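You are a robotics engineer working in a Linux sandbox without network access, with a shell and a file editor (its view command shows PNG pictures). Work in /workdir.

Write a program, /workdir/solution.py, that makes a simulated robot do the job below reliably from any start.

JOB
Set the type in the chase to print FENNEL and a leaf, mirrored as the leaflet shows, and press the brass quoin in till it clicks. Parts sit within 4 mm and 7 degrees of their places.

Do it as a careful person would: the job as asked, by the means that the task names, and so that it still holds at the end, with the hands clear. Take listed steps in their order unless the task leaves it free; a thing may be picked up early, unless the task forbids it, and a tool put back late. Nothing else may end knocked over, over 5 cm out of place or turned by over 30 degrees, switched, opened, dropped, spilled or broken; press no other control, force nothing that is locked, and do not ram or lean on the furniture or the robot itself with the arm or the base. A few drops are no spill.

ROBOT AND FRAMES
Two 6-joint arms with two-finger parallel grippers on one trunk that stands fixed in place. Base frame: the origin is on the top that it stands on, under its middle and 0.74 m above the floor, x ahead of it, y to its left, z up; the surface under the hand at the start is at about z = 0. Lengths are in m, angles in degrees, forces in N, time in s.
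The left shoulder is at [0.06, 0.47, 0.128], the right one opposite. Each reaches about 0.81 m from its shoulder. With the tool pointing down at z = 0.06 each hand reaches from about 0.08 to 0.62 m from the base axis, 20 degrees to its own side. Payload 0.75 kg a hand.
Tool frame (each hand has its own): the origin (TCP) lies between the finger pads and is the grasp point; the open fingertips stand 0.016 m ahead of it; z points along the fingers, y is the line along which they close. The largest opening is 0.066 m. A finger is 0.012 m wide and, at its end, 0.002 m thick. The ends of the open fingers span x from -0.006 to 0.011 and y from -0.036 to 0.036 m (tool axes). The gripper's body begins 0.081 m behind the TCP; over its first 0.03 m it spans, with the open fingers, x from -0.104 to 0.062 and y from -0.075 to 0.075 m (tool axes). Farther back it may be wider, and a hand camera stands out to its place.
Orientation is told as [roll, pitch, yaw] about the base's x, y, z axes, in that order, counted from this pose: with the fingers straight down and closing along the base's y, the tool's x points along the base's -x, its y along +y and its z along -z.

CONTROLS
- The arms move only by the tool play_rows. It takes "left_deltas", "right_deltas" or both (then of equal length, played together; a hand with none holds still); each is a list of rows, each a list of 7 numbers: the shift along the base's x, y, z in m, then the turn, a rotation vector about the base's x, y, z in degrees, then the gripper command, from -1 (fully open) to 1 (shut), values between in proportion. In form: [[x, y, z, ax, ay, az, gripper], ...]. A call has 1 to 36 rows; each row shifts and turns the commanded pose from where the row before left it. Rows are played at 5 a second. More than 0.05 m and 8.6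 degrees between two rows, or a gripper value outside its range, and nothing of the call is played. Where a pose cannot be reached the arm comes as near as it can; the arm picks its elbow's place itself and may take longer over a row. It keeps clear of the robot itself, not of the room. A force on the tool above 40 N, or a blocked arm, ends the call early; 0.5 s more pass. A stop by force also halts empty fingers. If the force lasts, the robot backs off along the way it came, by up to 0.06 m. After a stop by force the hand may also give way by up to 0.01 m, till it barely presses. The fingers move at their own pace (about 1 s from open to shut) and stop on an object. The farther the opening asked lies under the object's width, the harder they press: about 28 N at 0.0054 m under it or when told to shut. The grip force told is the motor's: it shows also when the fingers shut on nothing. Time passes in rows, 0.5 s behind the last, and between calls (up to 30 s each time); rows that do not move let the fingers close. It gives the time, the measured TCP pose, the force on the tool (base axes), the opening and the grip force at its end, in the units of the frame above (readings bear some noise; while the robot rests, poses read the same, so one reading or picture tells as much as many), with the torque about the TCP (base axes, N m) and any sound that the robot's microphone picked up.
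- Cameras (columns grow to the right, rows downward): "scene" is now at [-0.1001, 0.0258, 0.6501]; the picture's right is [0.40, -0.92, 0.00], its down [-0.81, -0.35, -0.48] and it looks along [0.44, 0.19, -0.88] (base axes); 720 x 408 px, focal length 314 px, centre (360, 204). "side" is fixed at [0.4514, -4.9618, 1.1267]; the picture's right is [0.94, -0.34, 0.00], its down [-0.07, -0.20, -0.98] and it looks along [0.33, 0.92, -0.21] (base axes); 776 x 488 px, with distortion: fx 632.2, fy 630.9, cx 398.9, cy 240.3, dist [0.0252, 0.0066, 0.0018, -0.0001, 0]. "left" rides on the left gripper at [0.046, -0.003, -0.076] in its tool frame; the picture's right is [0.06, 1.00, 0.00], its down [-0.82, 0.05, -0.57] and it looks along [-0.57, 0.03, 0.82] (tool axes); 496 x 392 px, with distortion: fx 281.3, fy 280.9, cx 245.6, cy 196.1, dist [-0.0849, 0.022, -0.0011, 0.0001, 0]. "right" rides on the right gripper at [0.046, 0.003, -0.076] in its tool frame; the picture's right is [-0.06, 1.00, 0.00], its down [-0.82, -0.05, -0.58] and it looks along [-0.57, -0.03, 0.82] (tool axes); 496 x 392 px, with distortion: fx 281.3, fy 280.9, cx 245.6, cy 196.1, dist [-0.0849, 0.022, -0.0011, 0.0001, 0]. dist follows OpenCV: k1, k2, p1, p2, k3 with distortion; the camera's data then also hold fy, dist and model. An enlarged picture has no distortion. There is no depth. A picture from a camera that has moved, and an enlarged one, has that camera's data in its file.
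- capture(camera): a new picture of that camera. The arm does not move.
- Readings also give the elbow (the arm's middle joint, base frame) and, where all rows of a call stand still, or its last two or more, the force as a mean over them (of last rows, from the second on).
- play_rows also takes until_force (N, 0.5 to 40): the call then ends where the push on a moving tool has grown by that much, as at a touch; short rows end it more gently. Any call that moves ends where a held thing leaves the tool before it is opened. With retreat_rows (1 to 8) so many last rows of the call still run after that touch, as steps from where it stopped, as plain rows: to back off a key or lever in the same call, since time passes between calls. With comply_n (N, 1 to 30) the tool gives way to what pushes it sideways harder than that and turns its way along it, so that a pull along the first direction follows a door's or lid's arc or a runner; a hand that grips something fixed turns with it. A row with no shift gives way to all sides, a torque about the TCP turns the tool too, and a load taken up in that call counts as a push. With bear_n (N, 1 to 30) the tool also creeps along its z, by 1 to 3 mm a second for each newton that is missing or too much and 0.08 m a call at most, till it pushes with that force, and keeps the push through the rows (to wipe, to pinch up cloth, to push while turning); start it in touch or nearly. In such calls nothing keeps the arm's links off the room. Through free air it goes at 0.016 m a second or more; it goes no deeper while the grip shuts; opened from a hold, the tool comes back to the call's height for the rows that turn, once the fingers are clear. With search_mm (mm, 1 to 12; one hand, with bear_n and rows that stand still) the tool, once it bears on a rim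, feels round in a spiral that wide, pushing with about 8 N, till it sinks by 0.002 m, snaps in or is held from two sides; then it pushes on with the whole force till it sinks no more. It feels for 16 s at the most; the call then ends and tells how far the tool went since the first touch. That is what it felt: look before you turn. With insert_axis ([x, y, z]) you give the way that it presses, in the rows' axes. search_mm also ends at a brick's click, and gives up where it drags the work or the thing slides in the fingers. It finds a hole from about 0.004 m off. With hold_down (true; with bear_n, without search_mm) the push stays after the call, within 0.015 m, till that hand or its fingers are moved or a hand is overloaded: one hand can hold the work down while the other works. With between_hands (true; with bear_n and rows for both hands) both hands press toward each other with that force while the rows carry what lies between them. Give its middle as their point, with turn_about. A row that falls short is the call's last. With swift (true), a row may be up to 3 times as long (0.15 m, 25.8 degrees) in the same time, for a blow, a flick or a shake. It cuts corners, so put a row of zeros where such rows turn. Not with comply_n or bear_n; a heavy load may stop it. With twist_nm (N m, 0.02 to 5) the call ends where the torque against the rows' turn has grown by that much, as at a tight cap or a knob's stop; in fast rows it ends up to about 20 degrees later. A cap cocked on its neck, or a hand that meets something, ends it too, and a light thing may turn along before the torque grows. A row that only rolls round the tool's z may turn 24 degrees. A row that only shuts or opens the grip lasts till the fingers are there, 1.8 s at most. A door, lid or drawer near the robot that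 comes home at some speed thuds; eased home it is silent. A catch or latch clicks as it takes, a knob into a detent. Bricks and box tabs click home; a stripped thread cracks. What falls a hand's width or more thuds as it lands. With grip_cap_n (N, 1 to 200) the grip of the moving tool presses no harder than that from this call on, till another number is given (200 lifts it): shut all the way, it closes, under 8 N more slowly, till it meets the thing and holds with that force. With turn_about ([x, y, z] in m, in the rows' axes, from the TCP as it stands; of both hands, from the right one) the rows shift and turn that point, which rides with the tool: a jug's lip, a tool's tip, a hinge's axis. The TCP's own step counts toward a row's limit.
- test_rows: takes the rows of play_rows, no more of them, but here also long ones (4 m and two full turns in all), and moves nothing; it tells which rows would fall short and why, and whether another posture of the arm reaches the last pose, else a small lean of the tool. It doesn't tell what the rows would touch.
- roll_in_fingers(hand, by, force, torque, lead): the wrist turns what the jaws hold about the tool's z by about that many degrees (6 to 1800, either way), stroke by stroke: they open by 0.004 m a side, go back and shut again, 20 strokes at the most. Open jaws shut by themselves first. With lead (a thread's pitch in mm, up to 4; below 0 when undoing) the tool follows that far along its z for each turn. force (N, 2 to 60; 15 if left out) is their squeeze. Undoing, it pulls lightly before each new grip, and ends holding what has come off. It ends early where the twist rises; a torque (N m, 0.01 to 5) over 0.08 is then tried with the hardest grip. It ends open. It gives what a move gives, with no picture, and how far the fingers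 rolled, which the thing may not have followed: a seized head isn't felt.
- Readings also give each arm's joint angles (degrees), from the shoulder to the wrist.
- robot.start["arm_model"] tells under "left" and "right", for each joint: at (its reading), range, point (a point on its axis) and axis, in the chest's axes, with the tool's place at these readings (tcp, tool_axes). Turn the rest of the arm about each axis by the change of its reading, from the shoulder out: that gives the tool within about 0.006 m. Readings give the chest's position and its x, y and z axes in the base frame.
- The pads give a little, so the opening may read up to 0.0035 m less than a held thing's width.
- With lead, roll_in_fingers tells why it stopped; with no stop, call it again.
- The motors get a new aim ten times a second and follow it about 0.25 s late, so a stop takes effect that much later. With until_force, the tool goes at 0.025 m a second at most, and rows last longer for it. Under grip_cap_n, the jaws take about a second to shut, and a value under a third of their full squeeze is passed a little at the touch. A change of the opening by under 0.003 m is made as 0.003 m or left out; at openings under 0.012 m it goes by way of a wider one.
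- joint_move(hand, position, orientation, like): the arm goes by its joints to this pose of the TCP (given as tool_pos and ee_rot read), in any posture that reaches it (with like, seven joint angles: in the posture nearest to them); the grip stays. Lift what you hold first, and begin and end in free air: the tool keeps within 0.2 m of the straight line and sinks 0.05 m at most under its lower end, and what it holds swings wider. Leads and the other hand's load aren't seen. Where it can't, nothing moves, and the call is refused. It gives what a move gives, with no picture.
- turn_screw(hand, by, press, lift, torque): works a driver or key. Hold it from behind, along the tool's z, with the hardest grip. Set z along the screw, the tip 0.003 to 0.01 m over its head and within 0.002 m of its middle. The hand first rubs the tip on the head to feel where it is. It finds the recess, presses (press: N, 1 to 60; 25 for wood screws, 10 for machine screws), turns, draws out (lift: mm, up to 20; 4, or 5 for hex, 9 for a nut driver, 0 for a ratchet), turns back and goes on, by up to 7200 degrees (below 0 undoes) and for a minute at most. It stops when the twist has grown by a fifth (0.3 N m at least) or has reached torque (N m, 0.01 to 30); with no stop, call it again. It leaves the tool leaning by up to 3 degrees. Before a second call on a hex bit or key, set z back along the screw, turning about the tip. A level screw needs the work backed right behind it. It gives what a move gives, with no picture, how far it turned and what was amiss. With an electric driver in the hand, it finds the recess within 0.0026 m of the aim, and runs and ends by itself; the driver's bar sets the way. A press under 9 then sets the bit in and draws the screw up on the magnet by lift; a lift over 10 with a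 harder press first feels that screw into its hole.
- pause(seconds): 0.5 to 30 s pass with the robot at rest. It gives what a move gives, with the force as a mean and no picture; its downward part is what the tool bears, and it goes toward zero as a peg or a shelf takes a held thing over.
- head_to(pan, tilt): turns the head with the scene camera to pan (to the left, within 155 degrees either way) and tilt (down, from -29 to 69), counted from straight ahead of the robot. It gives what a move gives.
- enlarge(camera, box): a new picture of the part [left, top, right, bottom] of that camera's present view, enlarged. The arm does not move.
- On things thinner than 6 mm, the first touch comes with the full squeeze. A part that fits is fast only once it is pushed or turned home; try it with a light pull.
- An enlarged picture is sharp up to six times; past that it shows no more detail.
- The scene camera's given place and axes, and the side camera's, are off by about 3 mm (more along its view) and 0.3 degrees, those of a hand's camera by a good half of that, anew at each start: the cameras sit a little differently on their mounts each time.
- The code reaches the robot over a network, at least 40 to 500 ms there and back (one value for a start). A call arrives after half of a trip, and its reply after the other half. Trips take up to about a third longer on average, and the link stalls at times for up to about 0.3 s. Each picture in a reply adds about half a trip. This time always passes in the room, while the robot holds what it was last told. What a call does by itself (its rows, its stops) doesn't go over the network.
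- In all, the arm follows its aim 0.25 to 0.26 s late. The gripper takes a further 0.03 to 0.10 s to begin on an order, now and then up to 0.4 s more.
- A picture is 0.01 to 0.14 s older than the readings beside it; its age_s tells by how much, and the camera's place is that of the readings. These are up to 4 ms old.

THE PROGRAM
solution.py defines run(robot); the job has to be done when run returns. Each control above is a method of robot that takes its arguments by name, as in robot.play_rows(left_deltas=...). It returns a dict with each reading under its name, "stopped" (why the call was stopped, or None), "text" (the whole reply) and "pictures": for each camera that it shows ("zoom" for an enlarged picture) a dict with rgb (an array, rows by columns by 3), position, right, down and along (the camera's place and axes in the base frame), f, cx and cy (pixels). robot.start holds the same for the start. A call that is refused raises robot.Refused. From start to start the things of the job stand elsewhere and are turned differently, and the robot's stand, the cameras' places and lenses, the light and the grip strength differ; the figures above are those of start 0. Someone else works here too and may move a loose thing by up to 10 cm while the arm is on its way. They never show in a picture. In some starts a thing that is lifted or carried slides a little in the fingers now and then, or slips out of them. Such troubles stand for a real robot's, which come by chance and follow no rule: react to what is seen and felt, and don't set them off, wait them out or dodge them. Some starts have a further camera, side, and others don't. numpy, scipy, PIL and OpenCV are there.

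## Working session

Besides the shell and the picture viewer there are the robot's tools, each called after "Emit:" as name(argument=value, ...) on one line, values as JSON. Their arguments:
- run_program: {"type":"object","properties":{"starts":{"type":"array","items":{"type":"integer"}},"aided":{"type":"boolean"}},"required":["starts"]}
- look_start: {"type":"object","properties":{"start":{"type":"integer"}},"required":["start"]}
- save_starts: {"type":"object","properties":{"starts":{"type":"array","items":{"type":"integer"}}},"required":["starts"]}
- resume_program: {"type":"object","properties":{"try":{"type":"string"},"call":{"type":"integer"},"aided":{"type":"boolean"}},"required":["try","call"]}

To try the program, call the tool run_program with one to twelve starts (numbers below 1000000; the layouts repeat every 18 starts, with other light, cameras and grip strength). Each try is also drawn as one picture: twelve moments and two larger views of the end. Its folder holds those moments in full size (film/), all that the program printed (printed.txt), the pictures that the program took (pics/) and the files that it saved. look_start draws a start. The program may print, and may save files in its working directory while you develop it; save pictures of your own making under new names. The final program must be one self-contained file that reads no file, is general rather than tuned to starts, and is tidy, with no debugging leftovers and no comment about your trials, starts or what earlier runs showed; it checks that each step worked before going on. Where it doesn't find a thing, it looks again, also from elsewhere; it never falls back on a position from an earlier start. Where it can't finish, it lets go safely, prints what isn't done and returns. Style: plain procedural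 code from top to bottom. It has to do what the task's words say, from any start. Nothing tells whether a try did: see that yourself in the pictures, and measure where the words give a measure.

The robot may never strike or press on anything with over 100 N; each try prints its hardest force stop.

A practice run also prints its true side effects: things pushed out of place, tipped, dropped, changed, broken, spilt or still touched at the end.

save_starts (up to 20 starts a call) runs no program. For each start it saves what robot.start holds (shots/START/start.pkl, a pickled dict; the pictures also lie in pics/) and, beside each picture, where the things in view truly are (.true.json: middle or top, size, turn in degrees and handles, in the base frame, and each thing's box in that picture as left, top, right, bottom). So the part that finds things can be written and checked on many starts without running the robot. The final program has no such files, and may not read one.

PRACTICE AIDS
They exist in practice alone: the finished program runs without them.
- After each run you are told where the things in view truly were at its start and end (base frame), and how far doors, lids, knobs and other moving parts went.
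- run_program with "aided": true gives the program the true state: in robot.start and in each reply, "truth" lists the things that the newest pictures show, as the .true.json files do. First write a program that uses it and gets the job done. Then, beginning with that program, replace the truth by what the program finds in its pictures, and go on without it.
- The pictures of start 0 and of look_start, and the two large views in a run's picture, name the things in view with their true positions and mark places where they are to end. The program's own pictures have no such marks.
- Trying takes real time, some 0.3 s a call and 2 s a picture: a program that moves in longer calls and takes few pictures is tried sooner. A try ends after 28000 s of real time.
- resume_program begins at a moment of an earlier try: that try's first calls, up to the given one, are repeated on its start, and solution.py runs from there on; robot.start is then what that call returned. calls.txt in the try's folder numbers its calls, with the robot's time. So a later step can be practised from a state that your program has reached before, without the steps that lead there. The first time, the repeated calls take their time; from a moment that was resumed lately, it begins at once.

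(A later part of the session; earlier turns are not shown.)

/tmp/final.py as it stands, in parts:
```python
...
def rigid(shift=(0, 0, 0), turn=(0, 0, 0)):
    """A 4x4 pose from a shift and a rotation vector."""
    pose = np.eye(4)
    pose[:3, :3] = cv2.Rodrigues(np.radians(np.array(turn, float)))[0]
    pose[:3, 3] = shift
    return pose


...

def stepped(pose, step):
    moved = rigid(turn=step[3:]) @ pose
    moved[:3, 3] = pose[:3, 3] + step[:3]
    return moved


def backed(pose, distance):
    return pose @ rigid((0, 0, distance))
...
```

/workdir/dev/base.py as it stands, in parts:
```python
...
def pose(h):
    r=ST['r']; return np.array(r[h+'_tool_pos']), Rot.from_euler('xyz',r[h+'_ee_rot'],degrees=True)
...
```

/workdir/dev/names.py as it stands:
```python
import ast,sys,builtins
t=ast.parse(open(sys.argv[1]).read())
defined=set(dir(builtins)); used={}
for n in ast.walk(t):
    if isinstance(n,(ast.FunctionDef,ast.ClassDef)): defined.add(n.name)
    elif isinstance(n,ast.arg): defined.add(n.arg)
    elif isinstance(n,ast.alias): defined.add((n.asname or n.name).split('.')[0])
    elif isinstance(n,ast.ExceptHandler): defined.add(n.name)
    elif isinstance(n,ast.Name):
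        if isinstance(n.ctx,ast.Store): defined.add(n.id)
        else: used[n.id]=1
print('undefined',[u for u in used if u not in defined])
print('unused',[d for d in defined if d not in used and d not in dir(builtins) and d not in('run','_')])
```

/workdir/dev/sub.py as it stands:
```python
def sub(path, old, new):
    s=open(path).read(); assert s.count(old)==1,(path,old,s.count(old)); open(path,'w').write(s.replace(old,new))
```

```bash
cd /workdir && cat src/c_motion.py src/d_find.py
```

```text
# ---------------------------------------------------------------- the arms

def start_job(robot):
    """All that is known while the job runs. The belief holds the errors of both arms' joint readings and the chase's x, y and yaw."""
    chest = np.eye(4)
    chest[:3, :3] = np.array(robot.start['chest axes']).T
    chest[:3, 3] = np.array(robot.start['chest position']) * 1000
    job = dict(robot=robot, reading=robot.start, pieces=[], line=[], failed=[], lost=None, heard='', vain_searches=0, sighted=np.eye(4),
               belief=np.zeros(15), doubt=np.diag(np.array([0.7, 0.7, 0.7, 2.5, 2.5, 2.5] * 2 + [1e3, 1e3, 1e2]) ** 2))
    for index, hand in enumerate(HANDS):
        model = robot.start['arm_model'][hand]
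        moving = np.ptp(model['range'], axis=1) > 1
        tool = np.eye(4)
        tool[:3, :3] = Rotation.from_matrix(np.array(model['tool_axes']).T * (-1, 1, -1)).as_matrix()
        tool[:3, 3] = np.array(model['tcp']) * 1000
        job[hand] = dict(moving=moving, at=np.array(model['at'])[moving], range=np.array(model['range'])[moving],
                         axes=np.array(model['axis'])[moving] @ chest[:3, :3].T, tool=chest @ tool,
                         points=carry(chest, np.array(model['point'])[moving] * 1000),
                         part=slice(6 * index, 6 * index + 6), opening=OPEN, held=None, parked=False, lag=np.zeros(6))
        picture = robot.start['pictures'][hand]
        camera = rigid(np.array(picture['position']) * 1000)
        camera[:3, :3] = Rotation.from_matrix(np.transpose([picture[key] for key in ('right', 'down', 'along')])).as_matrix()
        job[hand]['camera'] = inv(read_pose(job, hand)) @ camera
    return job


def forward(arm, joints):
    """The hand's pose at these joint angles, and the step that one degree of each joint gives it."""
    pose, axes, points = np.eye(4), [], []
    for axis, point, angle in zip(arm['axes'], arm['points'], joints - arm['at']):
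        axes.append(pose[:3, :3] @ axis)
        points.append(carry(pose, point))
        link = rigid(turn=axis * angle)
        link[:3, 3] = point - link[:3, :3] @ point
        pose = pose @ link
    pose = pose @ arm['tool']
    return pose, np.r_[np.radians(np.cross(axes, pose[:3, 3] - points)).T, np.transpose(axes)]


def joints_for(arm, pose, joints):
    """The joint angles for a pose, sought from the given ones."""
    for _ in range(40):
        now, rates = forward(arm, joints)
        miss = step_between(now, pose)
        if np.abs(miss).max() < 0.01:
            break
        change = np.linalg.solve(rates.T @ rates + 0.01 * np.eye(6), rates.T @ miss)
        joints = joints + change / max(1, np.abs(change).max() / 20)
    return joints


def read_joints(job, hand):
    return np.array(job['reading'][hand + '_joint angles'])[job[hand]['moving']]


def read_pose(job, hand):
    pose = rigid(np.array(job['reading'][hand + '_tool_pos']) * 1000)
    pose[:3, :3] = Rotation.from_euler('xyz', job['reading'][hand + '_ee_rot'], degrees=True).as_matrix()
    return pose


def read_opening(job, hand):
    return job['reading'][hand + '_opening'] * 1000


def hand_pose(job, hand):
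    """Where the hand truly is, as far as the errors of its readings are known."""
    arm, joints = job[hand], read_joints(job, hand)
    return forward(arm, joints + job['belief'][arm['part']])[0] @ inv(forward(arm, joints)[0]) @ read_pose(job, hand)


def chase_pose(job):
    x, y, yaw = job['belief'][12:]
    return rigid((x, y, RIM), (0, 0, yaw))


def learn(job, hand, view, found, of_chase):
    """Corrects the arm's readings by a fit of something that lies flat. Returns its corrected pose."""
    arm, pose, before = job[hand], found['pose'], hand_pose(job, hand)
    lever = np.eye(6)
    lever[:3, 3:] = np.radians(np.cross(np.eye(3), pose[:3, 3] - before[:3, 3])).T
    effect = np.zeros((6, 15))
    effect[:, arm['part']] = lever @ forward(arm, read_joints(job, hand) + job['belief'][arm['part']])[1]
    effect[(0, 1, 5), (12, 13, 14)] = -1
    axes = np.kron(np.eye(2), pose[:3, :3])
    sight = np.r_[pose[:3, 3] - view['camera'][:3, 3], 0, 0, 0] * (0.003 if of_chase else 0.012)
    noise = (4 * axes @ found['spread'] @ axes.T + np.outer(sight, sight)
             + lever @ np.diag([1, 1, 1, 0.3, 0.3, 0.3]) ** 2 @ lever.T)
    flat = chase_pose(job) if of_chase else rigid((*pose[:2, 3], HEIGHT), (0, 0, yaw_of(pose)))
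    used = slice(0, 6) if of_chase else slice(2, 5)
    effect, noise, miss = effect[used], noise[used, used], step_between(pose, flat)[used]
    job['doubt'][arm['part'], arm['part']] += np.diag([0.03, 0.03, 0.03, 0.1, 0.1, 0.1]) ** 2
    trust = inv(effect @ job['doubt'] @ effect.T + noise)
    trust /= max(1, miss @ trust @ miss / 12)
    gain = job['doubt'] @ effect.T @ trust
    job['belief'] = job['belief'] + gain @ miss
    job['doubt'] = job['doubt'] - gain @ effect @ job['doubt']
    return hand_pose(job, hand) @ inv(before) @ pose


def bearing(job, hand, pose):
    """How far a pose is from the arm's shoulder, and in which direction."""
    x, y = pose[:2, 3] - job[hand]['points'][0, :2]
    return np.hypot(x, y), np.degrees(np.arctan2(y, x))


def twist_of(job, hand, pose):
    """How far the wrist is turned from its middle at this pose."""
    return wrap(yaw_of(pose) - bearing(job, hand, pose)[1])


def route(job, hand, goals, pace=30):
    """The steps that lead the hand along straight lines through the goals, without overturning the wrist.

    Each joint is commanded ahead by its lag. Also returns the joints' command at the end.
    """
    arm, errors = job[hand], job['belief'][job[hand]['part']]
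    start, lag, steps = hand_pose(job, hand), arm['lag'], []
    joints = joints_for(arm, start, read_joints(job, hand) + errors)
    command = forward(arm, joints - errors + lag)[0]
    for goal in goals:
        ends = [np.r_[pose[:3, 3], turn_of(pose @ rigid(turn=(0, 0, -yaw_of(pose)))), twist_of(job, hand, pose)]
                for pose in (start, goal)]
        change = ends[1] - ends[0]
        swing = abs(change[6] + wrap(bearing(job, hand, goal)[1] - bearing(job, hand, start)[1]))
        count = int(1.3 * max(norm(change[:3]) / pace, (norm(change[3:6]) + swing) / 8)) + 1
        for share in np.arange(1, count + 1) / count:
            place = ends[0] + change * (share - 0.05 * np.sin(2 * np.pi * share))
            pose = rigid(place[:3], place[3:6])
            pose = pose @ rigid(turn=(0, 0, place[6] + bearing(job, hand, pose)[1]))
            before, joints = joints, joints_for(arm, pose, joints)
            lag = np.clip(lag + 8 * LAG * (joints - before), -LAG, LAG)
            aim = forward(arm, joints - errors + lag)[0]
            step = step_between(command, aim)
            parts = int(max(norm(step[:3]) / 48, norm(step[3:]) / 8.4)) + 1
            steps += [step / parts] * parts
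            command = aim
        start = goal
    return steps, joints - errors + lag


def as_rows(job, hand, steps):
    grip = 1 - 2 * job[hand]['opening'] / OPEN
    return [[*(np.array(step[:3]) / 1000).tolist(), *np.array(step[3:], float).tolist(), grip] for step in steps]


def play(job, hand, steps, **options):
    """Plays steps as rows. Returns why they were stopped, or None."""
    rows = as_rows(job, hand, steps)
    for first in range(0, len(rows), 36):
        job['reading'] = job['robot'].play_rows(**{hand + '_deltas': rows[first:first + 36]}, **options)
        job['heard'] += str(job['reading'].get('heard', ''))
        if job['reading']['stopped']:
            break
    return job['reading']['stopped']


def move(job, hand, *goals, pace=30, pressing=False):
    """Moves through the goals. With pressing, the last one lies beyond something that the hand will bear on."""
    arm = job[hand]
    steps, command = route(job, hand, goals, pace)
    stopped = play(job, hand, steps + [STILL])
    lag = command - joints_for(arm, read_pose(job, hand), read_joints(job, hand))
    arm['lag'] = 0 * lag if stopped else lag if pressing else np.clip(lag, -LAG, LAG)
    arm['parked'] = False
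    if arm['held'] and abs(read_opening(job, hand) - arm['held']['span']) > 6:
        kind, job['lost'], arm['held'] = arm['held']['kind'], hand_pose(job, hand), None
        raise Trouble(f'the {kind} slipped out of the {hand} hand')
    if stopped and not pressing:
        raise Trouble(stopped)
    return stopped


def set_fingers(job, hand, opening):
    job[hand]['opening'] = opening
    play(job, hand, [STILL] * 2)


def settle(job, hand, goal, within):
    """Nudges the hand until it rests at the goal, against the friction of its joints."""
    for attempt in range(9):
        miss = step_between(hand_pose(job, hand), goal)
        if max(np.abs(miss[:3]).max(), 1.3 * np.abs(miss[3:]).max()) < within * max(1, attempt / 4):
            return
        move(job, hand, goal)
    raise Trouble(f'the {hand} hand does not get to its place')


def in_lane(job, hand, pose):
    """The nearest pose in the lane, at carrying height or above."""
    x = np.clip(pose[0, 3], *LANE)
    base = job[hand]['points'][0]
    half = np.sqrt(REACH ** 2 - (x - base[0]) ** 2)
    return rigid((x, np.clip(pose[1, 3], base[1] - half, base[1] + half), max(CARRY, pose[2, 3])), turn_of(pose))


def way_to(job, hand, goal):
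    """The waypoints from where the hand is to a goal: out along the fingers, through the lane, and in."""
    now = hand_pose(job, hand)
    clear = backed(now, max(0, CARRY - now[2, 3]) / now[2, 2])
    way = [now]
    for pose in (clear, in_lane(job, hand, clear), in_lane(job, hand, goal)):
        if min(np.abs(step_between(pose, other)).max() for other in (way[-1], goal)) > 8:
            way.append(pose)
    return way[1:] + [goal]


def park(job, hand):
    if not job[hand]['parked']:
        place = rigid((LANE[1], job[hand]['points'][0, 1], 200))
        move(job, hand, *way_to(job, hand, place), pace=40)
        job[hand]['parked'] = True


def make_way(job, hand):
    park(job, HANDS[1 - HANDS.index(hand)])


def travel(job, hand, goal):
    make_way(job, hand)
    move(job, hand, *way_to(job, hand, goal))


def can_reach(job, hand, hover, goal):
    """Whether the arm can travel to hover and go on to the goal."""
    arm = job[hand]
    if abs(twist_of(job, hand, goal)) > 165:
        return False
    make_way(job, hand)
    steps, command = route(job, hand, way_to(job, hand, hover) + [goal], 45)
    if norm(step_between(forward(arm, command + job['belief'][arm['part']])[0], goal)) > 20:
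        return False
    rows = as_rows(job, hand, [group.sum(0) for group in np.array_split(np.array(steps), min(36, len(steps)))])
    return 'every row is in reach' in job['robot'].test_rows(**{hand + '_deltas': rows})['text']


# ---------------------------------------------------------------- looking

def photo(job, hand, around=None):
    """A view from the hand's camera; with around, an enlarged one of just these points."""
    tool = hand_pose(job, hand)
    lens = job['robot'].start['pictures'][hand]
    camera = tool @ job[hand]['camera']
    if around is None:
        picture = job['robot'].capture(camera=hand)['pictures'][hand]
    else:
        seen = carry(inv(camera), around)
        places = cv2.projectPoints(seen, np.zeros(3), np.zeros(3), np.array(
            [[lens['f'], 0, lens['cx']], [0, lens['f'], lens['cy']], [0, 0, 1.0]]), np.array(lens.get('dist', [0] * 5), float))[0][:, 0]
        frame = np.array(lens['rgb'].shape[1::-1])
        size = frame * np.clip((np.ptp(places, axis=0) / frame).max(), 1 / 6, 0.95)
        corner = np.clip((places.min(0) + places.max(0) - size) / 2, 0, frame - size)
        picture = job['robot'].enlarge(camera=hand, box=np.r_[corner, corner + size].astype(int).tolist())['pictures']['zoom']
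    return make_view(picture, camera, tool, read_opening(job, hand))


def calibrate_camera(job, hand, view):
    """Finds where the camera sits on the hand from the fingertips in its picture."""
    model = finger_model(view['opening'])
    view = dict(view, clear=np.ones_like(view['clear']))
    guess = search(view, view['tool'] @ rigid(PAD), [(view['tool'], model)], 8, 0.5)[0][1]
    found = fit(view, guess, lambda eye: model, (4, 4, 4, 0.01, 0.01, 0.01), 1.5, view['tool'])
    if found['score'] > 0.85:
        job[hand]['camera'] = inv(found['pose']) @ view['camera']
    return found['score'] > 0.85


# ---------------------------------------------------------------- finding things in a view

def body_of(kind):
    """Half sizes and middle of the box round a piece."""
    top = 0 if kind == 'quoin' else RELIEF
    return np.array([WIDTH[kind] / 2, DEPTH / 2, (HEIGHT + top) / 2]), np.array([0, 0, (top - HEIGHT) / 2])


def corners_of(pose, half, centre=(0, 0, 0)):
    return carry(pose, np.array([(x, y, z) for x in (-1, 1) for y in (-1, 1) for z in (-1, 1)]) * half + centre)


def best_of(results):
    return max(results, key=lambda result: result[0])[1]


def likeness(view, kind, pose):
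    """How well the cold parts of a block's face match a glyph, from -1 to 1."""
    size, grain = 40, 0.4
    cues, clear = flatten(view, backed(pose, RELIEF), size, grain)
    glyph = cv2.fillPoly(np.zeros_like(clear), [np.round(np.array(GLYPH[kind]) / grain + size).astype(np.int32)], 1)
    x, y = np.meshgrid(*[np.abs(np.arange(-size, size + 1)) * grain] * 2)
    face = (x < WIDTH[kind] / 2 - 1) & (y < DEPTH / 2 - 1.5) & (clear > 0)
    if face.sum() < 200 or glyph[face].std() * cues[face, 0].std() == 0:
        return 0
    return -np.corrcoef(glyph[face], cues[face, 0])[0, 1]


def match_piece(view, kind, pose, span, doubt, plane=None):
    """The best fit of a piece near a pose, sought along its own face or along another plane."""
    def model_for(eye):
        return piece_model(kind, eye)
    trials = [(pose @ rigid(turn=(0, 0, yaw)), model_for(eye_in(view, pose))) for yaw in (-7, -3.5, 0, 3.5, 7)]
    guess = best_of(search(view, pose if plane is None else plane, trials, span, 0.6))
    found = fit(view, fit(view, guess, model_for, doubt)['pose'], model_for, doubt, 1, guess)
    bonus = 0.6 * (likeness(view, kind, found['pose']) - 0.8) if kind in GLYPH else 0
    return dict(found, kind=kind, score=found['score'] + bonus)


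def match_chase(view, pose, span, turn, doubt):
    """The best fit of the chase near a pose, turned by up to turn about the point under the hand."""
    pivot = rigid((np.clip((inv(pose) @ view['tool'])[0, 3], -100, 100), 0, 0))
    poses = [pose @ pivot @ rigid(turn=(0, 0, angle)) @ inv(pivot) for angle in np.arange(-turn, turn + 0.1, 1.5)]
    model = chase_model(eye_in(view, pose))
    guess = best_of(search(view, pose, [(trial, model) for trial in poses], span, max(0.6, span / 20)))
    return fit(view, fit(view, guess, chase_model, doubt, max(1.5, span / 5))['pose'], chase_model, doubt, 1, guess)


def spots(view):
    """Places on the table where the picture has strong edges in all directions, the strongest first."""
    size, grain = 200, 1.5
    plane = rigid((*(view['camera'][:2, 3] + 150 * view['camera'][:2, 2]), HEIGHT))
    cues, clear = flatten(view, plane, size, grain)
    field = slopes(cues, 1, clear).view(np.complex64) * cv2.erode(clear, np.ones((5, 5)))[..., None]
    field = field ** 2 / (abs(field) ** 2 + 16)
    total, real, imaginary = (cv2.GaussianBlur(part.sum(2), (0, 0), 6) for part in (abs(field), field.real, field.imag))
    merit = (total - np.hypot(real, imaginary)) * clear
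    rows, columns = np.nonzero((merit == cv2.dilate(merit, np.ones((25, 25)))) & (merit > 0.35))
    order = np.argsort(-merit[rows, columns])
    return carry(plane, np.c_[columns - size, rows - size, 0 * rows][order] * grain)


def identify(view, spot, span):
    """The piece that explains the most edges near a spot."""
    halves = [(kind, half) for kind in WIDTH for half in ((0,) if kind in SYMMETRIC else (0, 180))]
    poses = [(kind, rigid(spot, (0, 0, half + yaw))) for kind, half in halves for yaw in range(0, 180, 10)]
    results = search(view, rigid(spot), [(pose, piece_model(kind, eye_in(view, pose))) for kind, pose in poses], span, 1)
    fits = [match_piece(view, kind, best_of(results[18 * index:18 * index + 18]), 3, (5, 5, 6, 3, 3, 8))
            for index, (kind, _) in enumerate(halves)]
    return max(fits, key=lambda found: (found['score'] - 0.5) * found['seen'])


def spot_chase(view):
    """The best fit of the chase anywhere in a view. It faces the robot, more or less."""
    plane = rigid((*(view['camera'][:2, 3] + 200 * view['camera'][:2, 2]), RIM))
    outline = loop(rectangle(*CHASE), -3, WARM, 4)
    results = search(view, plane, [(plane @ rigid(turn=(0, 0, yaw)), outline) for yaw in range(-150, -29, 4)], 160, 3)
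    return match_chase(view, best_of(results), 18, 4.5, (20, 20, 10, 5, 5, 5))
```

```bash
cd /workdir && cat src/e_survey.py src/f_handle.py
```

```text
# ---------------------------------------------------------------- the survey

def stations():
    """The (round, hand, pose) of each view of the table. Later rounds look from other sides."""
    return [(index, hand, rigid((x if y < 300 else max(x, LANE[0]), side * y, SURVEY), (0, 0, side * (turn - 90))))
            for index, (x, turn) in enumerate(((270, 0), (160, -30), (350, 30), (270, 180)))
            for hand, side, ys in (('left', 1, (40, 160, 280, 400, 520)), ('right', -1, (400, 280, 160, 40))) for y in ys]


def off_chase(job, point):
    """How far a point lies outside the chase's outline."""
    return (np.abs(carry(inv(chase_pose(job)), point)[..., :2]) - CHASE).max(-1)


def calibrate(job, hand):
    for place in (rigid((LANE[1], job[hand]['points'][0, 1] * share, 150), (0, 0, yaw)) for share, yaw in ((1, 0), (0.7, 0), (0.7, 180))):
        travel(job, hand, place)
        if calibrate_camera(job, hand, photo(job, hand)):
            return
    print(f'The {hand} fingertips were not recognised; the camera is taken to be where it is told.')


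def study_chase(job, hand, view, span):
    """Learns the chase's place and the arm's errors from a view. Returns whether the chase was there."""
    found = match_chase(hide_line(job, view), chase_pose(job), span, 6, (20, 20, 10, 5, 5, 5))
    if found['score'] > 0.55 and found['share'] > 0.3:
        learn(job, hand, view, found, True)
        return True
    return False


def hide_line(job, view, depth=HEIGHT):
    """Masks out the pieces that are set, down to depth under their shoulders."""
    for kind, pose in job['line']:
        half = np.array([WIDTH[kind], DEPTH, RELIEF + depth]) / 2 + depth / HEIGHT
        view = hide(view, chase_pose(job) @ job['sighted'] @ pose, half, (0, 0, (RELIEF - depth) / 2))
    return view


def find_chase(job):
    """Finds the chase, then looks at it from three sides, which also shows the errors of the left arm."""
    for _, hand, station in sorted(stations(), key=lambda item: (item[0], item[1], abs(item[2][1, 3] - 270))):
        travel(job, hand, station)
        found = spot_chase(photo(job, hand))
        if found['score'] < 0.5:
            continue
        job['belief'][12:] = *found['pose'][:2, 3], yaw_of(found['pose'])
        job['doubt'][12:], job['doubt'][:, 12:] = 0, 0
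        job['doubt'][12:, 12:] = np.diag([50, 50, 20]) ** 2
        seen = 0
        for shift, yaw in (((-100, 0, 140), 0), ((-20, -20, 120), 90), ((-60, 0, 70), 0)):
            travel(job, 'left', chase_pose(job) @ rigid(shift, (0, 0, yaw)))
            seen += study_chase(job, 'left', photo(job, 'left'), 25 if seen else 45)
            if not seen:
                break
        if seen >= 2:
            return
    raise Trouble('the chase was not found')


def forget(job, point, within):
    job['pieces'] = [piece for piece in job['pieces'] if norm(piece['pose'][:2, 3] - point[:2]) > within]


def inspect(job, hand, spot, span):
    """Takes an enlarged picture of a spot and notes the loose piece that lies there. Returns it, or None."""
    view = photo(job, hand, corners_of(rigid(spot), (span + 20, span + 20, 8), (0, 0, -8)))
    found = identify(hide_line(job, view, 0), spot, span)
    apart = [norm(np.diff([project(view, pose, (0, 0, 0)) for pose in (chase_pose(job) @ seat, found['pose'])], axis=0))
             for _, seat in job['line']]
    if found['score'] < 0.55 or found['share'] < 0.6 or min(apart, default=np.inf) < 11 * pixels_per_mm(view, found['pose']):
        return None
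    piece = dict(kind=found['kind'], pose=resting_pose(job, hand, view, found), score=found['score'] * found['share'] ** 0.5)
    forget(job, piece['pose'][:3, 3], 20)
    job['pieces'].append(piece)
    return piece


def resting_pose(job, hand, view, found):
    """The pose of a fitted piece. One that lies on the table is level, and shows the arm's errors."""
    pose = found['pose']
    if off_chase(job, pose[:3, 3]) < 20 or tilt_of(pose) > 10:
        return pose
    pose = learn(job, hand, view, found, False)
    return rigid(pose[:3, 3], (0, 0, yaw_of(pose)))


def look_from(job, hand, station, on_chase):
    """Inspects what lies in the near part of the view from a station and is not known yet."""
    job[hand]['opening'] = OPEN
    travel(job, hand, station)
    view = photo(job, hand)
    if hand == 'right' and abs(station[1, 3]) < 100:
        study_chase(job, hand, view, 35)
    poles = np.array([(0, 0, 65)] + [(*job[side]['points'][0, :2], 105) for side in HANDS])
    for spot in spots(view)[:20]:
        if off_chase(job, spot) < 8:
            if not on_chase:
                continue
            spot += (view['camera'][:3, 3] - spot) * 18 / (view['camera'][2, 3] - spot[2])
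        ahead = carry(inv(view['tool']), spot)[0]
        known = any(norm(piece['pose'][:2, 3] - spot[:2]) < 28 for piece in job['pieces'] if piece['score'] > 0.68)
        on_robot = (norm(poles[:, :2] - spot[:2], axis=1) < poles[:, 2]).any()
        if -45 < ahead < 160 and spot[0] < 540 and not known and not on_robot:
            inspect(job, hand, spot, 26)


def missing(job):
    """The pieces that are still to be set and whose place is not known."""
    wanted = list(LINE[len(job['line']):])
    for piece in job['pieces'] + [job[hand]['held'] for hand in HANDS if job[hand]['held']]:
        if piece['kind'] in wanted:
            wanted.remove(piece['kind'])
    return wanted


def survey(job):
    """Looks over the whole table, and from other sides as long as pieces are missing."""
    for index, hand, station in stations():
        if index and not missing(job):
            break
        look_from(job, hand, station, False)


def look_again(job, kind):
    """Searches for a piece, beginning where one was last lost."""
    def detour(item):
        index, _, station = item
        return 40 * index + (0 if job['lost'] is None else norm((inv(station) @ job['lost'])[:2, 3] * (1, 0.4) - (50, 0)))
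    for count, (_, hand, station) in enumerate(sorted(stations(), key=detour)):
        if count == 6:
            # It may have been taken for another piece.
            job['pieces'] = [dict(piece, score=min(0.6, piece['score'])) for piece in job['pieces']]
        look_from(job, hand, station, True)
        if kind not in missing(job):
            return
    job['vain_searches'] += 1
    raise Trouble(f'the {kind} was not found')


# ---------------------------------------------------------------- picking up and putting down

def grip_pose(quarter=0, lean=0):
    """The hand's pose in the frame of the piece that it takes."""
    return rigid((0, 0, -BITE), (0, 0, 90 * quarter)) @ rigid(turn=(0, lean, 0)) @ rigid(-PAD)


def awkwardness(job, hand, tool, others):
    """Grows with what speaks against a pose: reach, twist, lean, and what is near the fingers and the hand's body."""
    reach = bearing(job, hand, backed(tool, 180))[0]
    tips = carry(tool, PAD + [(0, 26, 0), (0, -26, 0)])
    gaps = np.ravel([off_chase(job, tips) - 6] + [norm(tips[:, :2] - other['pose'][:2, 3], axis=1) - 26 for other in others])
    body = carry(tool, BODY)
    pole = carry(inv(tool), (0, 0, body[:, 2].mean()))[:2]
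    from_pole = norm(pole - np.clip(pole, BODY.min(0)[:2], BODY.max(0)[:2]))
    # The leaflet stands beyond the pieces and leans back.
    over_leaflet = (body[:, 0] - 0.5 * body[:, 2]).max() - max(380, tool[0, 3] + 40)
    excess = [reach - 525, 190 - reach, 3 * (abs(twist_of(job, hand, tool)) - 150), 1.5 * (65 - from_pole),
              3 * over_leaflet, 0.7 * tilt_of(tool), *(4 * (8 - gaps))]
    return np.maximum(excess, 0).sum()


def plan_grip(job, kind):
    """The easiest (piece, hand, quarter, lean) that can be reached. One that the left hand can set at once is preferred."""
    options = []
    for piece in [piece for piece in job['pieces'] if piece['kind'] == kind]:
        others = [other for other in job['pieces'] if other is not piece] + [dict(pose=chase_pose(job) @ pose) for _, pose in job['line']]
        for hand, quarter, lean in product(HANDS, range(4), (0, 15, -15, 30, -30)):
            at_once = hand == 'left' and lean == 0 and quarter in ((0, 2) if kind in SYMMETRIC else (0,))
            cost = awkwardness(job, hand, piece['pose'] @ grip_pose(quarter, lean), others) - 45 * at_once - 50 * piece['score']
            cost += sum(40 + 40 * (lean == old_lean) for old_hand, old_quarter, old_lean, point in job['failed']
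                        if (old_hand, old_quarter) == (hand, quarter) and norm(point - piece['pose'][:3, 3]) < 25)
            options.append((cost, piece, hand, quarter, lean))
    for cost, piece, hand, quarter, lean in sorted(options, key=lambda option: option[0])[:30]:
        tool = piece['pose'] @ grip_pose(quarter, lean)
        if can_reach(job, hand, backed(tool, HOVER), backed(tool, -2)):
            return piece, hand, quarter, lean
    job['pieces'] = [piece for piece in job['pieces'] if piece['kind'] != kind]
    raise Trouble(f'the {kind} is out of reach')


def confirm(job, hand, piece, span):
    """Looks whether a piece still lies as noted. Returns its new note."""
    forget(job, piece['pose'][:3, 3], 1)
    seen = inspect(job, hand, piece['pose'][:3, 3], span)
    if seen and seen['kind'] == piece['kind']:
        if piece['kind'] in SYMMETRIC and abs(yaw_of(inv(piece['pose']) @ seen['pose'])) > 90:
            seen['pose'] = seen['pose'] @ rigid(turn=(0, 0, 180))
        if np.abs(step_between(piece['pose'], seen['pose'])).max() < span:
            return seen
    raise Trouble(f'the {piece["kind"]} does not lie where it did')


def look_in_hand(job, hand, also=()):
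    """Finds how the held piece sits in the fingers. Returns the view, which takes in the points of also, too."""
    held, tool = job[hand]['held'], hand_pose(job, hand)
    view = photo(job, hand, np.vstack([corners_of(tool @ held['pose'], (22, 22, 10), (0, 0, -8)), *also]))
    doubt = (3, 2, 4, 2, 6, 2) if held['span'] == DEPTH else (2, 3, 4, 6, 2, 2)
    fits = [(0.5, held['pose'])]
    # It may have slid down and swung about the line between the fingertips.
    for swing in (0, 12, -12, 24, -24, 36, -36):
        guess = rigid(PAD - (0, 0, 3 if swing else 0), (0, swing, 0)) @ rigid(-PAD) @ held['pose']
        found = match_piece(view, held['kind'], tool @ guess, 8, doubt, tool @ rigid(guess[:3, 3]))
        pose = inv(tool) @ found['pose']
        fits.append((found['score'] - 0.05 * abs(pose[1, 3]) - 0.002 * abs(swing), pose))
        if fits[-1][0] > 0.78:
            break
    held['pose'] = best_of(fits)
    return hide(view, tool @ held['pose'], *body_of(held['kind']))


def bite_of(held):
    """How far the fingertips reach down the sides of the held piece."""
    return held['pose'][2, 3] - PAD[2]


def fit_to_set(held):
    return tilt_of(held['pose']) < 9 and abs(yaw_of(held['pose'])) < 20 and bite_of(held) > 3.5 and held['misses'] < 2


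def pick(job, kind):
    piece, hand, quarter, lean = plan_grip(job, kind)
    grip, span = grip_pose(quarter, lean), WIDTH[kind] if quarter % 2 else DEPTH
    job['failed'].append((hand, quarter, lean, piece['pose'][:3, 3]))
    job['lost'] = piece['pose']
    if piece['pose'][0, 3] > LANE[1] + 60:
        # Out there it could be a picture on the leaflet, which a look from elsewhere shows.
        job[hand]['opening'] = OPEN
        travel(job, hand, in_lane(job, hand, rigid((LANE[1], piece['pose'][1, 3], 200))))
        piece = confirm(job, hand, piece, 20)
    job[hand]['opening'] = span + 14
    travel(job, hand, backed(piece['pose'] @ grip, HOVER))
    for span_seen, height in ((24, 20), (10, 0)):
        piece = confirm(job, hand, piece, span_seen)
        settle(job, hand, backed(piece['pose'] @ grip, height), 2.5 if height else 1.8)
    forget(job, piece['pose'][:3, 3], 1)
    set_fingers(job, hand, 0)
    if abs(read_opening(job, hand) + 1 - span) > 3:
        set_fingers(job, hand, span + 14)
        raise Trouble(f'the fingers did not close on the {kind}')
    job['failed'].pop()
    pose = inv(hand_pose(job, hand)) @ piece['pose']
    if kind in SYMMETRIC and quarter == 2:
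        pose = pose @ rigid(turn=(0, 0, 180))
    job[hand]['held'] = dict(kind=kind, span=span, pose=pose, misses=0)
    move(job, hand, backed(hand_pose(job, hand), HOVER))
    look_in_hand(job, hand)


def let_go(job, hand):
    """Takes the load off, opens the fingers and draws them back."""
    move(job, hand, hand_pose(job, hand))
    held, job[hand]['held'] = job[hand]['held'], None
    job['lost'] = hand_pose(job, hand)
    set_fingers(job, hand, held['span'] + 12)
    move(job, hand, backed(hand_pose(job, hand), HOVER))


def put_down(job, hand):
    """Puts the held piece on a free place from which the left hand can set it."""
    grip, here = inv(job[hand]['held']['pose']), hand_pose(job, hand)[:2, 3]
    options = []
    for point in product(range(100, 340, 15), range(-130, 400, 15), [HEIGHT]):
        room = min([off_chase(job, point) + 15] + [norm(piece['pose'][:2, 3] - point[:2]) for piece in job['pieces']])
        if room > 45 and max(bearing(job, side, rigid(point))[0] for side in ('left', hand)) < 590:
            for place in (rigid(point, (0, 0, yaw)) for yaw in (-135, -90, -45, 0, 45, 180)):
                cost = sum(awkwardness(job, side, place @ way, job['pieces']) for side, way in (('left', grip_pose()), (hand, grip)))
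                options.append((cost + max(0, 75 - room) + 0.05 * norm(here - point[:2]), place))
    for _, place in sorted(options, key=lambda option: option[0])[:40]:
        if can_reach(job, hand, backed(place @ grip, HOVER), backed(place @ grip, -4)):
            break
    else:
        raise Trouble('there is no free place in reach')
    travel(job, hand, backed(place @ grip, HOVER))
    look_in_hand(job, hand)
    grip = inv(job[hand]['held']['pose'])
    settle(job, hand, backed(place, 14) @ grip, 3)
    move(job, hand, backed(place, -3) @ grip, pace=4, pressing=True)
    point = (hand_pose(job, hand) @ inv(grip))[:3, 3]
    let_go(job, hand)
    if not inspect(job, hand, point, 15):
        raise Trouble('the piece that was put down is not seen')
```

```bash
cd /workdir && cat src/g_set.py src/h_run.py; cat dev/mk.sh dev/full.py dev/hook.py dev/log.sh
```

```text
# ---------------------------------------------------------------- setting the line

def over_slot(x, y, z, roll=0):
    """A piece's pose in the chase's frame: its far lower edge is z over the rim, and it is rolled about that edge."""
    return rigid((x, y + DEPTH / 2, z), (-roll, 0, 0)) @ rigid((0, -DEPTH / 2, HEIGHT))


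def holding_at(job, chase, pose):
    return chase @ pose @ inv(job['left']['held']['pose'])


def push(job, chase, *poses):
    """Leads the held piece through poses that lie a little beyond the walls. Returns where it has got to."""
    move(job, 'left', *[holding_at(job, chase, pose) for pose in poses], pace=3, pressing=True)
    return inv(chase) @ hand_pose(job, 'left') @ job['left']['held']['pose']


def sight_chase(job, view, span):
    """The chase's pose as the hand sees it from close by, sought within span of how it was seen last."""
    found = match_chase(hide_line(job, view), chase_pose(job) @ job['sighted'], span, 1.5, (span / 3, 3, 2, 0.7, 0.7, 1))
    if found['score'] > 0.5:
        job['sighted'] = inv(chase_pose(job)) @ found['pose']
    return chase_pose(job) @ job['sighted']


def near_slot(job, x):
    return corners_of(chase_pose(job), (1, CHASE[1] + 4, 0), (x - 25, 0, 0))


def come_over(job, x):
    """Brings the held piece, rolled, to just over the slot at x. Returns the chase's pose."""
    chase = chase_pose(job) @ job['sighted']
    above = holding_at(job, chase, over_slot(x, -5, 32, ROLL))
    if norm(step_between(hand_pose(job, 'left'), above)) > 50:
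        travel(job, 'left', above)
    settle(job, 'left', holding_at(job, chase, over_slot(x, -5, 24, ROLL)), 5)
    # The held piece hides most of the lettering, so that only the slot's ends tell where along it the hand is.
    chase = sight_chase(job, look_in_hand(job, 'left', near_slot(job, x)), 2.5 if job['line'] else 8)
    if not fit_to_set(job['left']['held']):
        raise Trouble('the piece has shifted in the fingers')
    for height in (18, 4):
        settle(job, 'left', holding_at(job, chase, over_slot(x, -5, height, ROLL)), 2)
    return chase


def lowest(job):
    """How far the held piece can go under the rim until it meets the slot's floor or the fingertips meet the rim."""
    return max(SEAT, bite_of(job['left']['held']) + 0.5) - HEIGHT


def lift_out(job, why):
    job['left']['held']['misses'] += 1
    move(job, 'left', backed(hand_pose(job, 'left'), 30), pace=8)
    raise Trouble(why)


def tight_place(index):
    """Where along the slot a piece stands when the line is pushed up to the right end."""
    return SLOT[0] - sum(WIDTH[kind] for kind in LINE[:index]) - WIDTH[LINE[index]] / 2


def set_type(job, kind):
    """Dips one edge of the block into the slot, finds the far wall, stands the block up and slides it to the line."""
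    home = tight_place(len(job['line']))
    end = job['line'][-1][1][0, 3] - WIDTH[job['line'][-1][0]] / 2 if job['line'] else SLOT[0]
    x = max(end - WIDTH[kind] / 2 - 8, (end + PIN + 2) / 2)
    chase = come_over(job, x)
    low = lowest(job)
    pose = push(job, chase, over_slot(x, -4, -4.5, ROLL), over_slot(x, 5, -5, ROLL), over_slot(x, 5, -7), over_slot(x, 3, low - 3))
    if pose[2, 3] > low + HEIGHT + 4:
        lift_out(job, f'the {kind} did not drop into the slot')
    for beyond in (4, 7):
        if push(job, chase, over_slot(home + beyond, 0, low - 0.5))[0, 3] > home - 1:
            break
    let_go(job, 'left')
    job['line'].append((kind, check_seat(job, kind, home)[0]))


def set_quoin(job):
    """Lets the quoin down along the line's end, draws it back onto its pin and presses it home."""
    chase = come_over(job, PIN - 3)
    low, job['heard'] = lowest(job), ''
    pose = push(job, chase, over_slot(PIN + 6, -5, 3, ROLL), over_slot(PIN + 5, -4, -4, ROLL), over_slot(PIN + 4, 5, -5, ROLL),
                over_slot(PIN + 3, 4, -7), over_slot(PIN - 5, 1, low + 0.5), over_slot(PIN - 2, 0, low - 3))
    if pose[2, 3] > low + HEIGHT + 3.5:
        lift_out(job, 'the quoin did not go onto its pin')
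    let_go(job, 'left')
    pose, chase = check_seat(job, 'quoin', PIN)
    for force in (15, 22, 30, 30):
        if not clicked(job):
            press(job, chase @ rigid((PIN, 0, SEAT + 1)), force)
            pose, chase = check_seat(job, 'quoin', PIN)
    if not clicked(job):
        job['pieces'].append(dict(kind='quoin', pose=chase @ pose, score=1))
        raise Trouble('the quoin did not click')
    job['line'].append(('quoin', pose))


def clicked(job):
    """Whether the quoin was heard to click, and not to pop off since."""
    return max(job['heard'].rfind('snap'), job['heard'].rfind('click')) > job['heard'].rfind('pop')


def press(job, top, force):
    """Presses down on a point with the tips of the shut fingers, and takes the hand back."""
    touch = top @ rigid(-PAD)
    set_fingers(job, 'left', 0)
    settle(job, 'left', backed(touch, 8), 1.5)
    move(job, 'left', backed(touch, -2), pace=3, pressing=True)
    play(job, 'left', [STILL] * 15, bear_n=force)
    job['left']['lag'] = np.zeros(6)
    move(job, 'left', backed(touch, 20), pace=3)
    job['left']['opening'] = OPEN
    move(job, 'left', backed(touch, HOVER - BITE))


def check_seat(job, kind, x):
    """Looks whether the piece that was let go sits in the slot at x. Returns its pose in the chase, and the chase's."""
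    seat = rigid((x, 0, SEAT))
    for attempt, shift in enumerate(((0, 0, 0), (-30, 0, 30), (-10, -25, 50))):
        expected = chase_pose(job) @ job['sighted'] @ seat
        if attempt:
            job['left']['opening'] = OPEN
            move(job, 'left', expected @ rigid(shift) @ backed(grip_pose(), HOVER))
        view = photo(job, 'left', np.vstack([corners_of(expected, (25, 25, 8)), near_slot(job, x)]))
        found = match_piece(view, kind, expected, 8, (4, 4, 4, 3, 3, 3))
        chase = sight_chase(job, hide(view, found['pose'], *body_of(kind)), 8)
        pose = inv(chase) @ found['pose']
        if found['score'] > 0.45 and np.all(np.abs(step_between(seat, pose)) < (6, 3, 5, 6, 6, 5)):
            return pose, chase
    if found['score'] > 0.6:
        job['pieces'].append(found)
    raise Trouble(f'the {kind} does not sit in the slot')


# ---------------------------------------------------------------- the job

def take_step(job):
    """Does what brings the line's next piece nearer to its place."""
    kind = LINE[len(job['line'])]
    held = job['left']['held']
    if job['right']['held']:
        put_down(job, 'right')
    elif held and not fit_to_set(held):
        put_down(job, 'left')
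    elif held:
        set_quoin(job) if kind == 'quoin' else set_type(job, kind)
    elif kind in missing(job):
        look_again(job, kind)
    else:
        pick(job, kind)


def leave(job):
    """Puts down what is still held and takes both hands out of the way."""
    for action, hand in product((put_down, park), HANDS):
        try:
            if action is park or job[hand]['held']:
                action(job, hand)
        except (Trouble, job['robot'].Refused) as trouble:
            print(f'While leaving: {trouble}.')


def run(robot):
    job = start_job(robot)
    troubles, surveyed = 0, False
    while len(job['line']) < len(LINE) and troubles < 25 and job['vain_searches'] < 2:
        try:
            if not surveyed:
                for hand in HANDS:
                    calibrate(job, hand)
                find_chase(job)
                survey(job)
                surveyed = True
            take_step(job)
        except (Trouble, robot.Refused) as trouble:
            troubles += 1
            print(f'Trouble: {trouble}.')
    leave(job)
    undone = LINE[len(job['line']):]
    print('Not set: ' + ', '.join(undone) + '.' if undone else 'The line is set and the quoin has clicked.')
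#!/bin/sh
cd /workdir; cat src/[a-y]_*.py dev/hook.py "$1" > solution.py; python3 -m py_compile solution.py
_run = run
def main(robot):
    try: _run(robot)
    finally: print(('.' * 150 + '\n') * 14, end='')
run = _wrap(main)


# ================= development hooks
import pickle as _pickle, time as _time, traceback as _tb
np.set_printoptions(precision=2, suppress=True, linewidth=200)
_LOG = []
_VIEWS = []
class _Rec:
    def __init__(s, r): s._r = r; s.start = r.start; s.Refused = r.Refused; s.truth = {}; s.n = 0
    def __getattr__(s, name):
        def call(**k):
            out = getattr(s._r, name)(**k); s.n += 1
            _LOG.append(dict(call=name, n=s.n, args=k, out={a: b for a, b in out.items() if a != 'pictures'}))
            if out.get('pictures'): s.pic = list(out['pictures'].values())[0]
            if 'truth' in out: s.last_truth = out['truth']
            if name == 'play_rows' and (out['stopped'] or out.get('heard')): print('   !!', s.n, out['stopped'], out.get('heard'))
            return out
        return call
_photo = photo
def photo(job, hand, around=None):
    v = _photo(job, hand, around); r = job['robot']
    v['id'] = len(_VIEWS)
    _VIEWS.append(dict(pic=r.pic, camera=v['camera'], tool=v['tool'], opening=v['opening'], hand=hand, n=r.n, fits=[], belief=job['belief'].copy(),
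                       read={a: b for a, b in job['reading'].items() if a not in ('pictures', 'arm_model', 'text')}))
    return v
_fit = fit
def fit(view, pose, model_for, *a, **k):
    f = _fit(view, pose, model_for, *a, **k)
    if 'id' in view: _VIEWS[view['id']]['fits'].append(dict(f, model=model_for(eye_in(view, f['pose'])), clear=np.packbits(view['clear'])))
    return f
def _wrap(main):
    def run(robot):
        t0 = _time.time(); rec = _Rec(robot)
        try: main(rec)
        except Exception: print(_tb.format_exc())
        print('calls', rec.n, 'views', len(_VIEWS), 'cpu %.0f' % _time.process_time(), 'clock', [l['out']['clock'] for l in _LOG if 'clock' in l['out']][-1:])
        _pickle.dump(dict(log=_LOG, views=_VIEWS, truth=robot.start.get('truth'), model=robot.start.get('arm_model')), open('data.pkl', 'wb'))
    return run
def _truth(robot, name):
    return [rigid((t['centre'][0] * 1000, t['centre'][1] * 1000, 20), (0, 0, t['yaw'])) for t in robot.start['truth'] if name in t['name']]
def vec(P): return np.r_[P[:3,3],turn_of(P)]
_identify = identify
def identify(view, spot, span):
    f = _identify(view, spot, span)
    if 'id' in view: _VIEWS[view['id']]['ident'] = dict(f, spot=spot, span=span); _VIEWS[view['id']]['fits'] = [dict(f, model=piece_model(f['kind'], eye_in(view, f['pose'])), clear=np.packbits(view['clear']))]
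    print('   v%d ident %s %.2f %.2f' % (view['id'], f['kind'], f['score'], f['share']), vec(f['pose']).round(1), 'off %.0f' % norm(spot[:2] - f['pose'][:2, 3]))
    return f

def _trace(name, show=lambda out: ''):
    f = globals()[name]
    def g(job, *a, **k):
        try: out = f(job, *a, **k)
        except Trouble as t: print('  [%d] %s' % (job['robot'].n, name), [x for x in a if isinstance(x, str)], 'TROUBLE', t); raise
        try: print('  [%d] %s' % (job['robot'].n, name), *[x for x in a if isinstance(x, str)], show(job, a, out))
        except Exception as e: print('  trace failed', name, repr(e))
        return out
    globals()[name] = g
_trace('plan_grip', lambda job, a, o: '%s q%d lean %d at %s' % (*o[1:], vec(o[0]['pose'])[[0, 1, 5]].round()))
_trace('push', lambda job, a, o: '%s F %s' % (vec(o).round(1), job['reading']['left_wrist_force']))
_trace('look_in_hand', lambda job, a, o: 'v%d %.2f %s' % (o['id'], max(f['score'] for f in _VIEWS[o['id']]['fits']), vec(job[a[0]]['held']['pose']).round(1)))
_trace('sight_chase', lambda job, a, o: '%.2f %s' % (_VIEWS[a[0]['id']]['fits'][-1]['score'], step_between(chase_pose(job), o).round(1)))
_trace('check_seat', lambda job, a, o: 'v%d %.2f %s want %.1f' % (len(_VIEWS) - 1, _VIEWS[-1]['fits'][1]['score'], vec(o[0]).round(1), a[1]))
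_trace('press', lambda job, a, o: '%s %s' % (a[1], [(vec(inv(a[0]) @ read_pose(dict(reading=l['out']), 'left')).round(1), l['out']['left_wrist_force']) for l in _LOG[-4:-2]]))
_trace('put_down', lambda job, a, o: vec(job['pieces'][-1]['pose']).round())
_trace('survey', lambda job, a, o: '%s missing %s' % (job['belief'].round(1), missing(job)))
_trace('look_again', lambda job, a, o: '')
_trace('pick', lambda job, a, o: '')
#!/bin/sh
# short log of a run: troubles, stops, presses
for d in /workdir/runs/$1_start*; do echo "== $(basename $d)"; grep 'Trouble\|!!\|press\|Traceback\|Error\|survey\|look_again\|put_down\|^calls\|Not set\|is set\|While' $d/printed.txt | cut -c1-${2:-190} | head -${3:-30}; done
```

```bash
cd /workdir && grep -n "stepped" -r src dev/*.py | head; python3 - <<'E'
exec(open('dev/sub.py').read())
sub('src/b_vision.py', '''def stepped(pose, step):
    moved = rigid(turn=step[3:]) @ pose
    moved[:3, 3] = pose[:3, 3] + step[:3]
    return moved


''', '')
E
sh dev/mk.sh dev/full.py && python3 dev/names.py solution.py; cat src/[a-y]_*.py > /tmp/final.py; python3 dev/names.py /tmp/final.py; awk '{ if (length($0) > 130) c++ } END {print c, "long lines"}' /tmp/final.py
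```

```text
src/b_vision.py:30:def stepped(pose, step):
dev/m10.py:7:        cmd=stepped(cmd,np.r_[np.array(r[:3])*1000,r[3:6]])
undefined []
unused [None, 't0', '_truth', '__init__', '__getattr__']
undefined []
unused []
8 long lines
```

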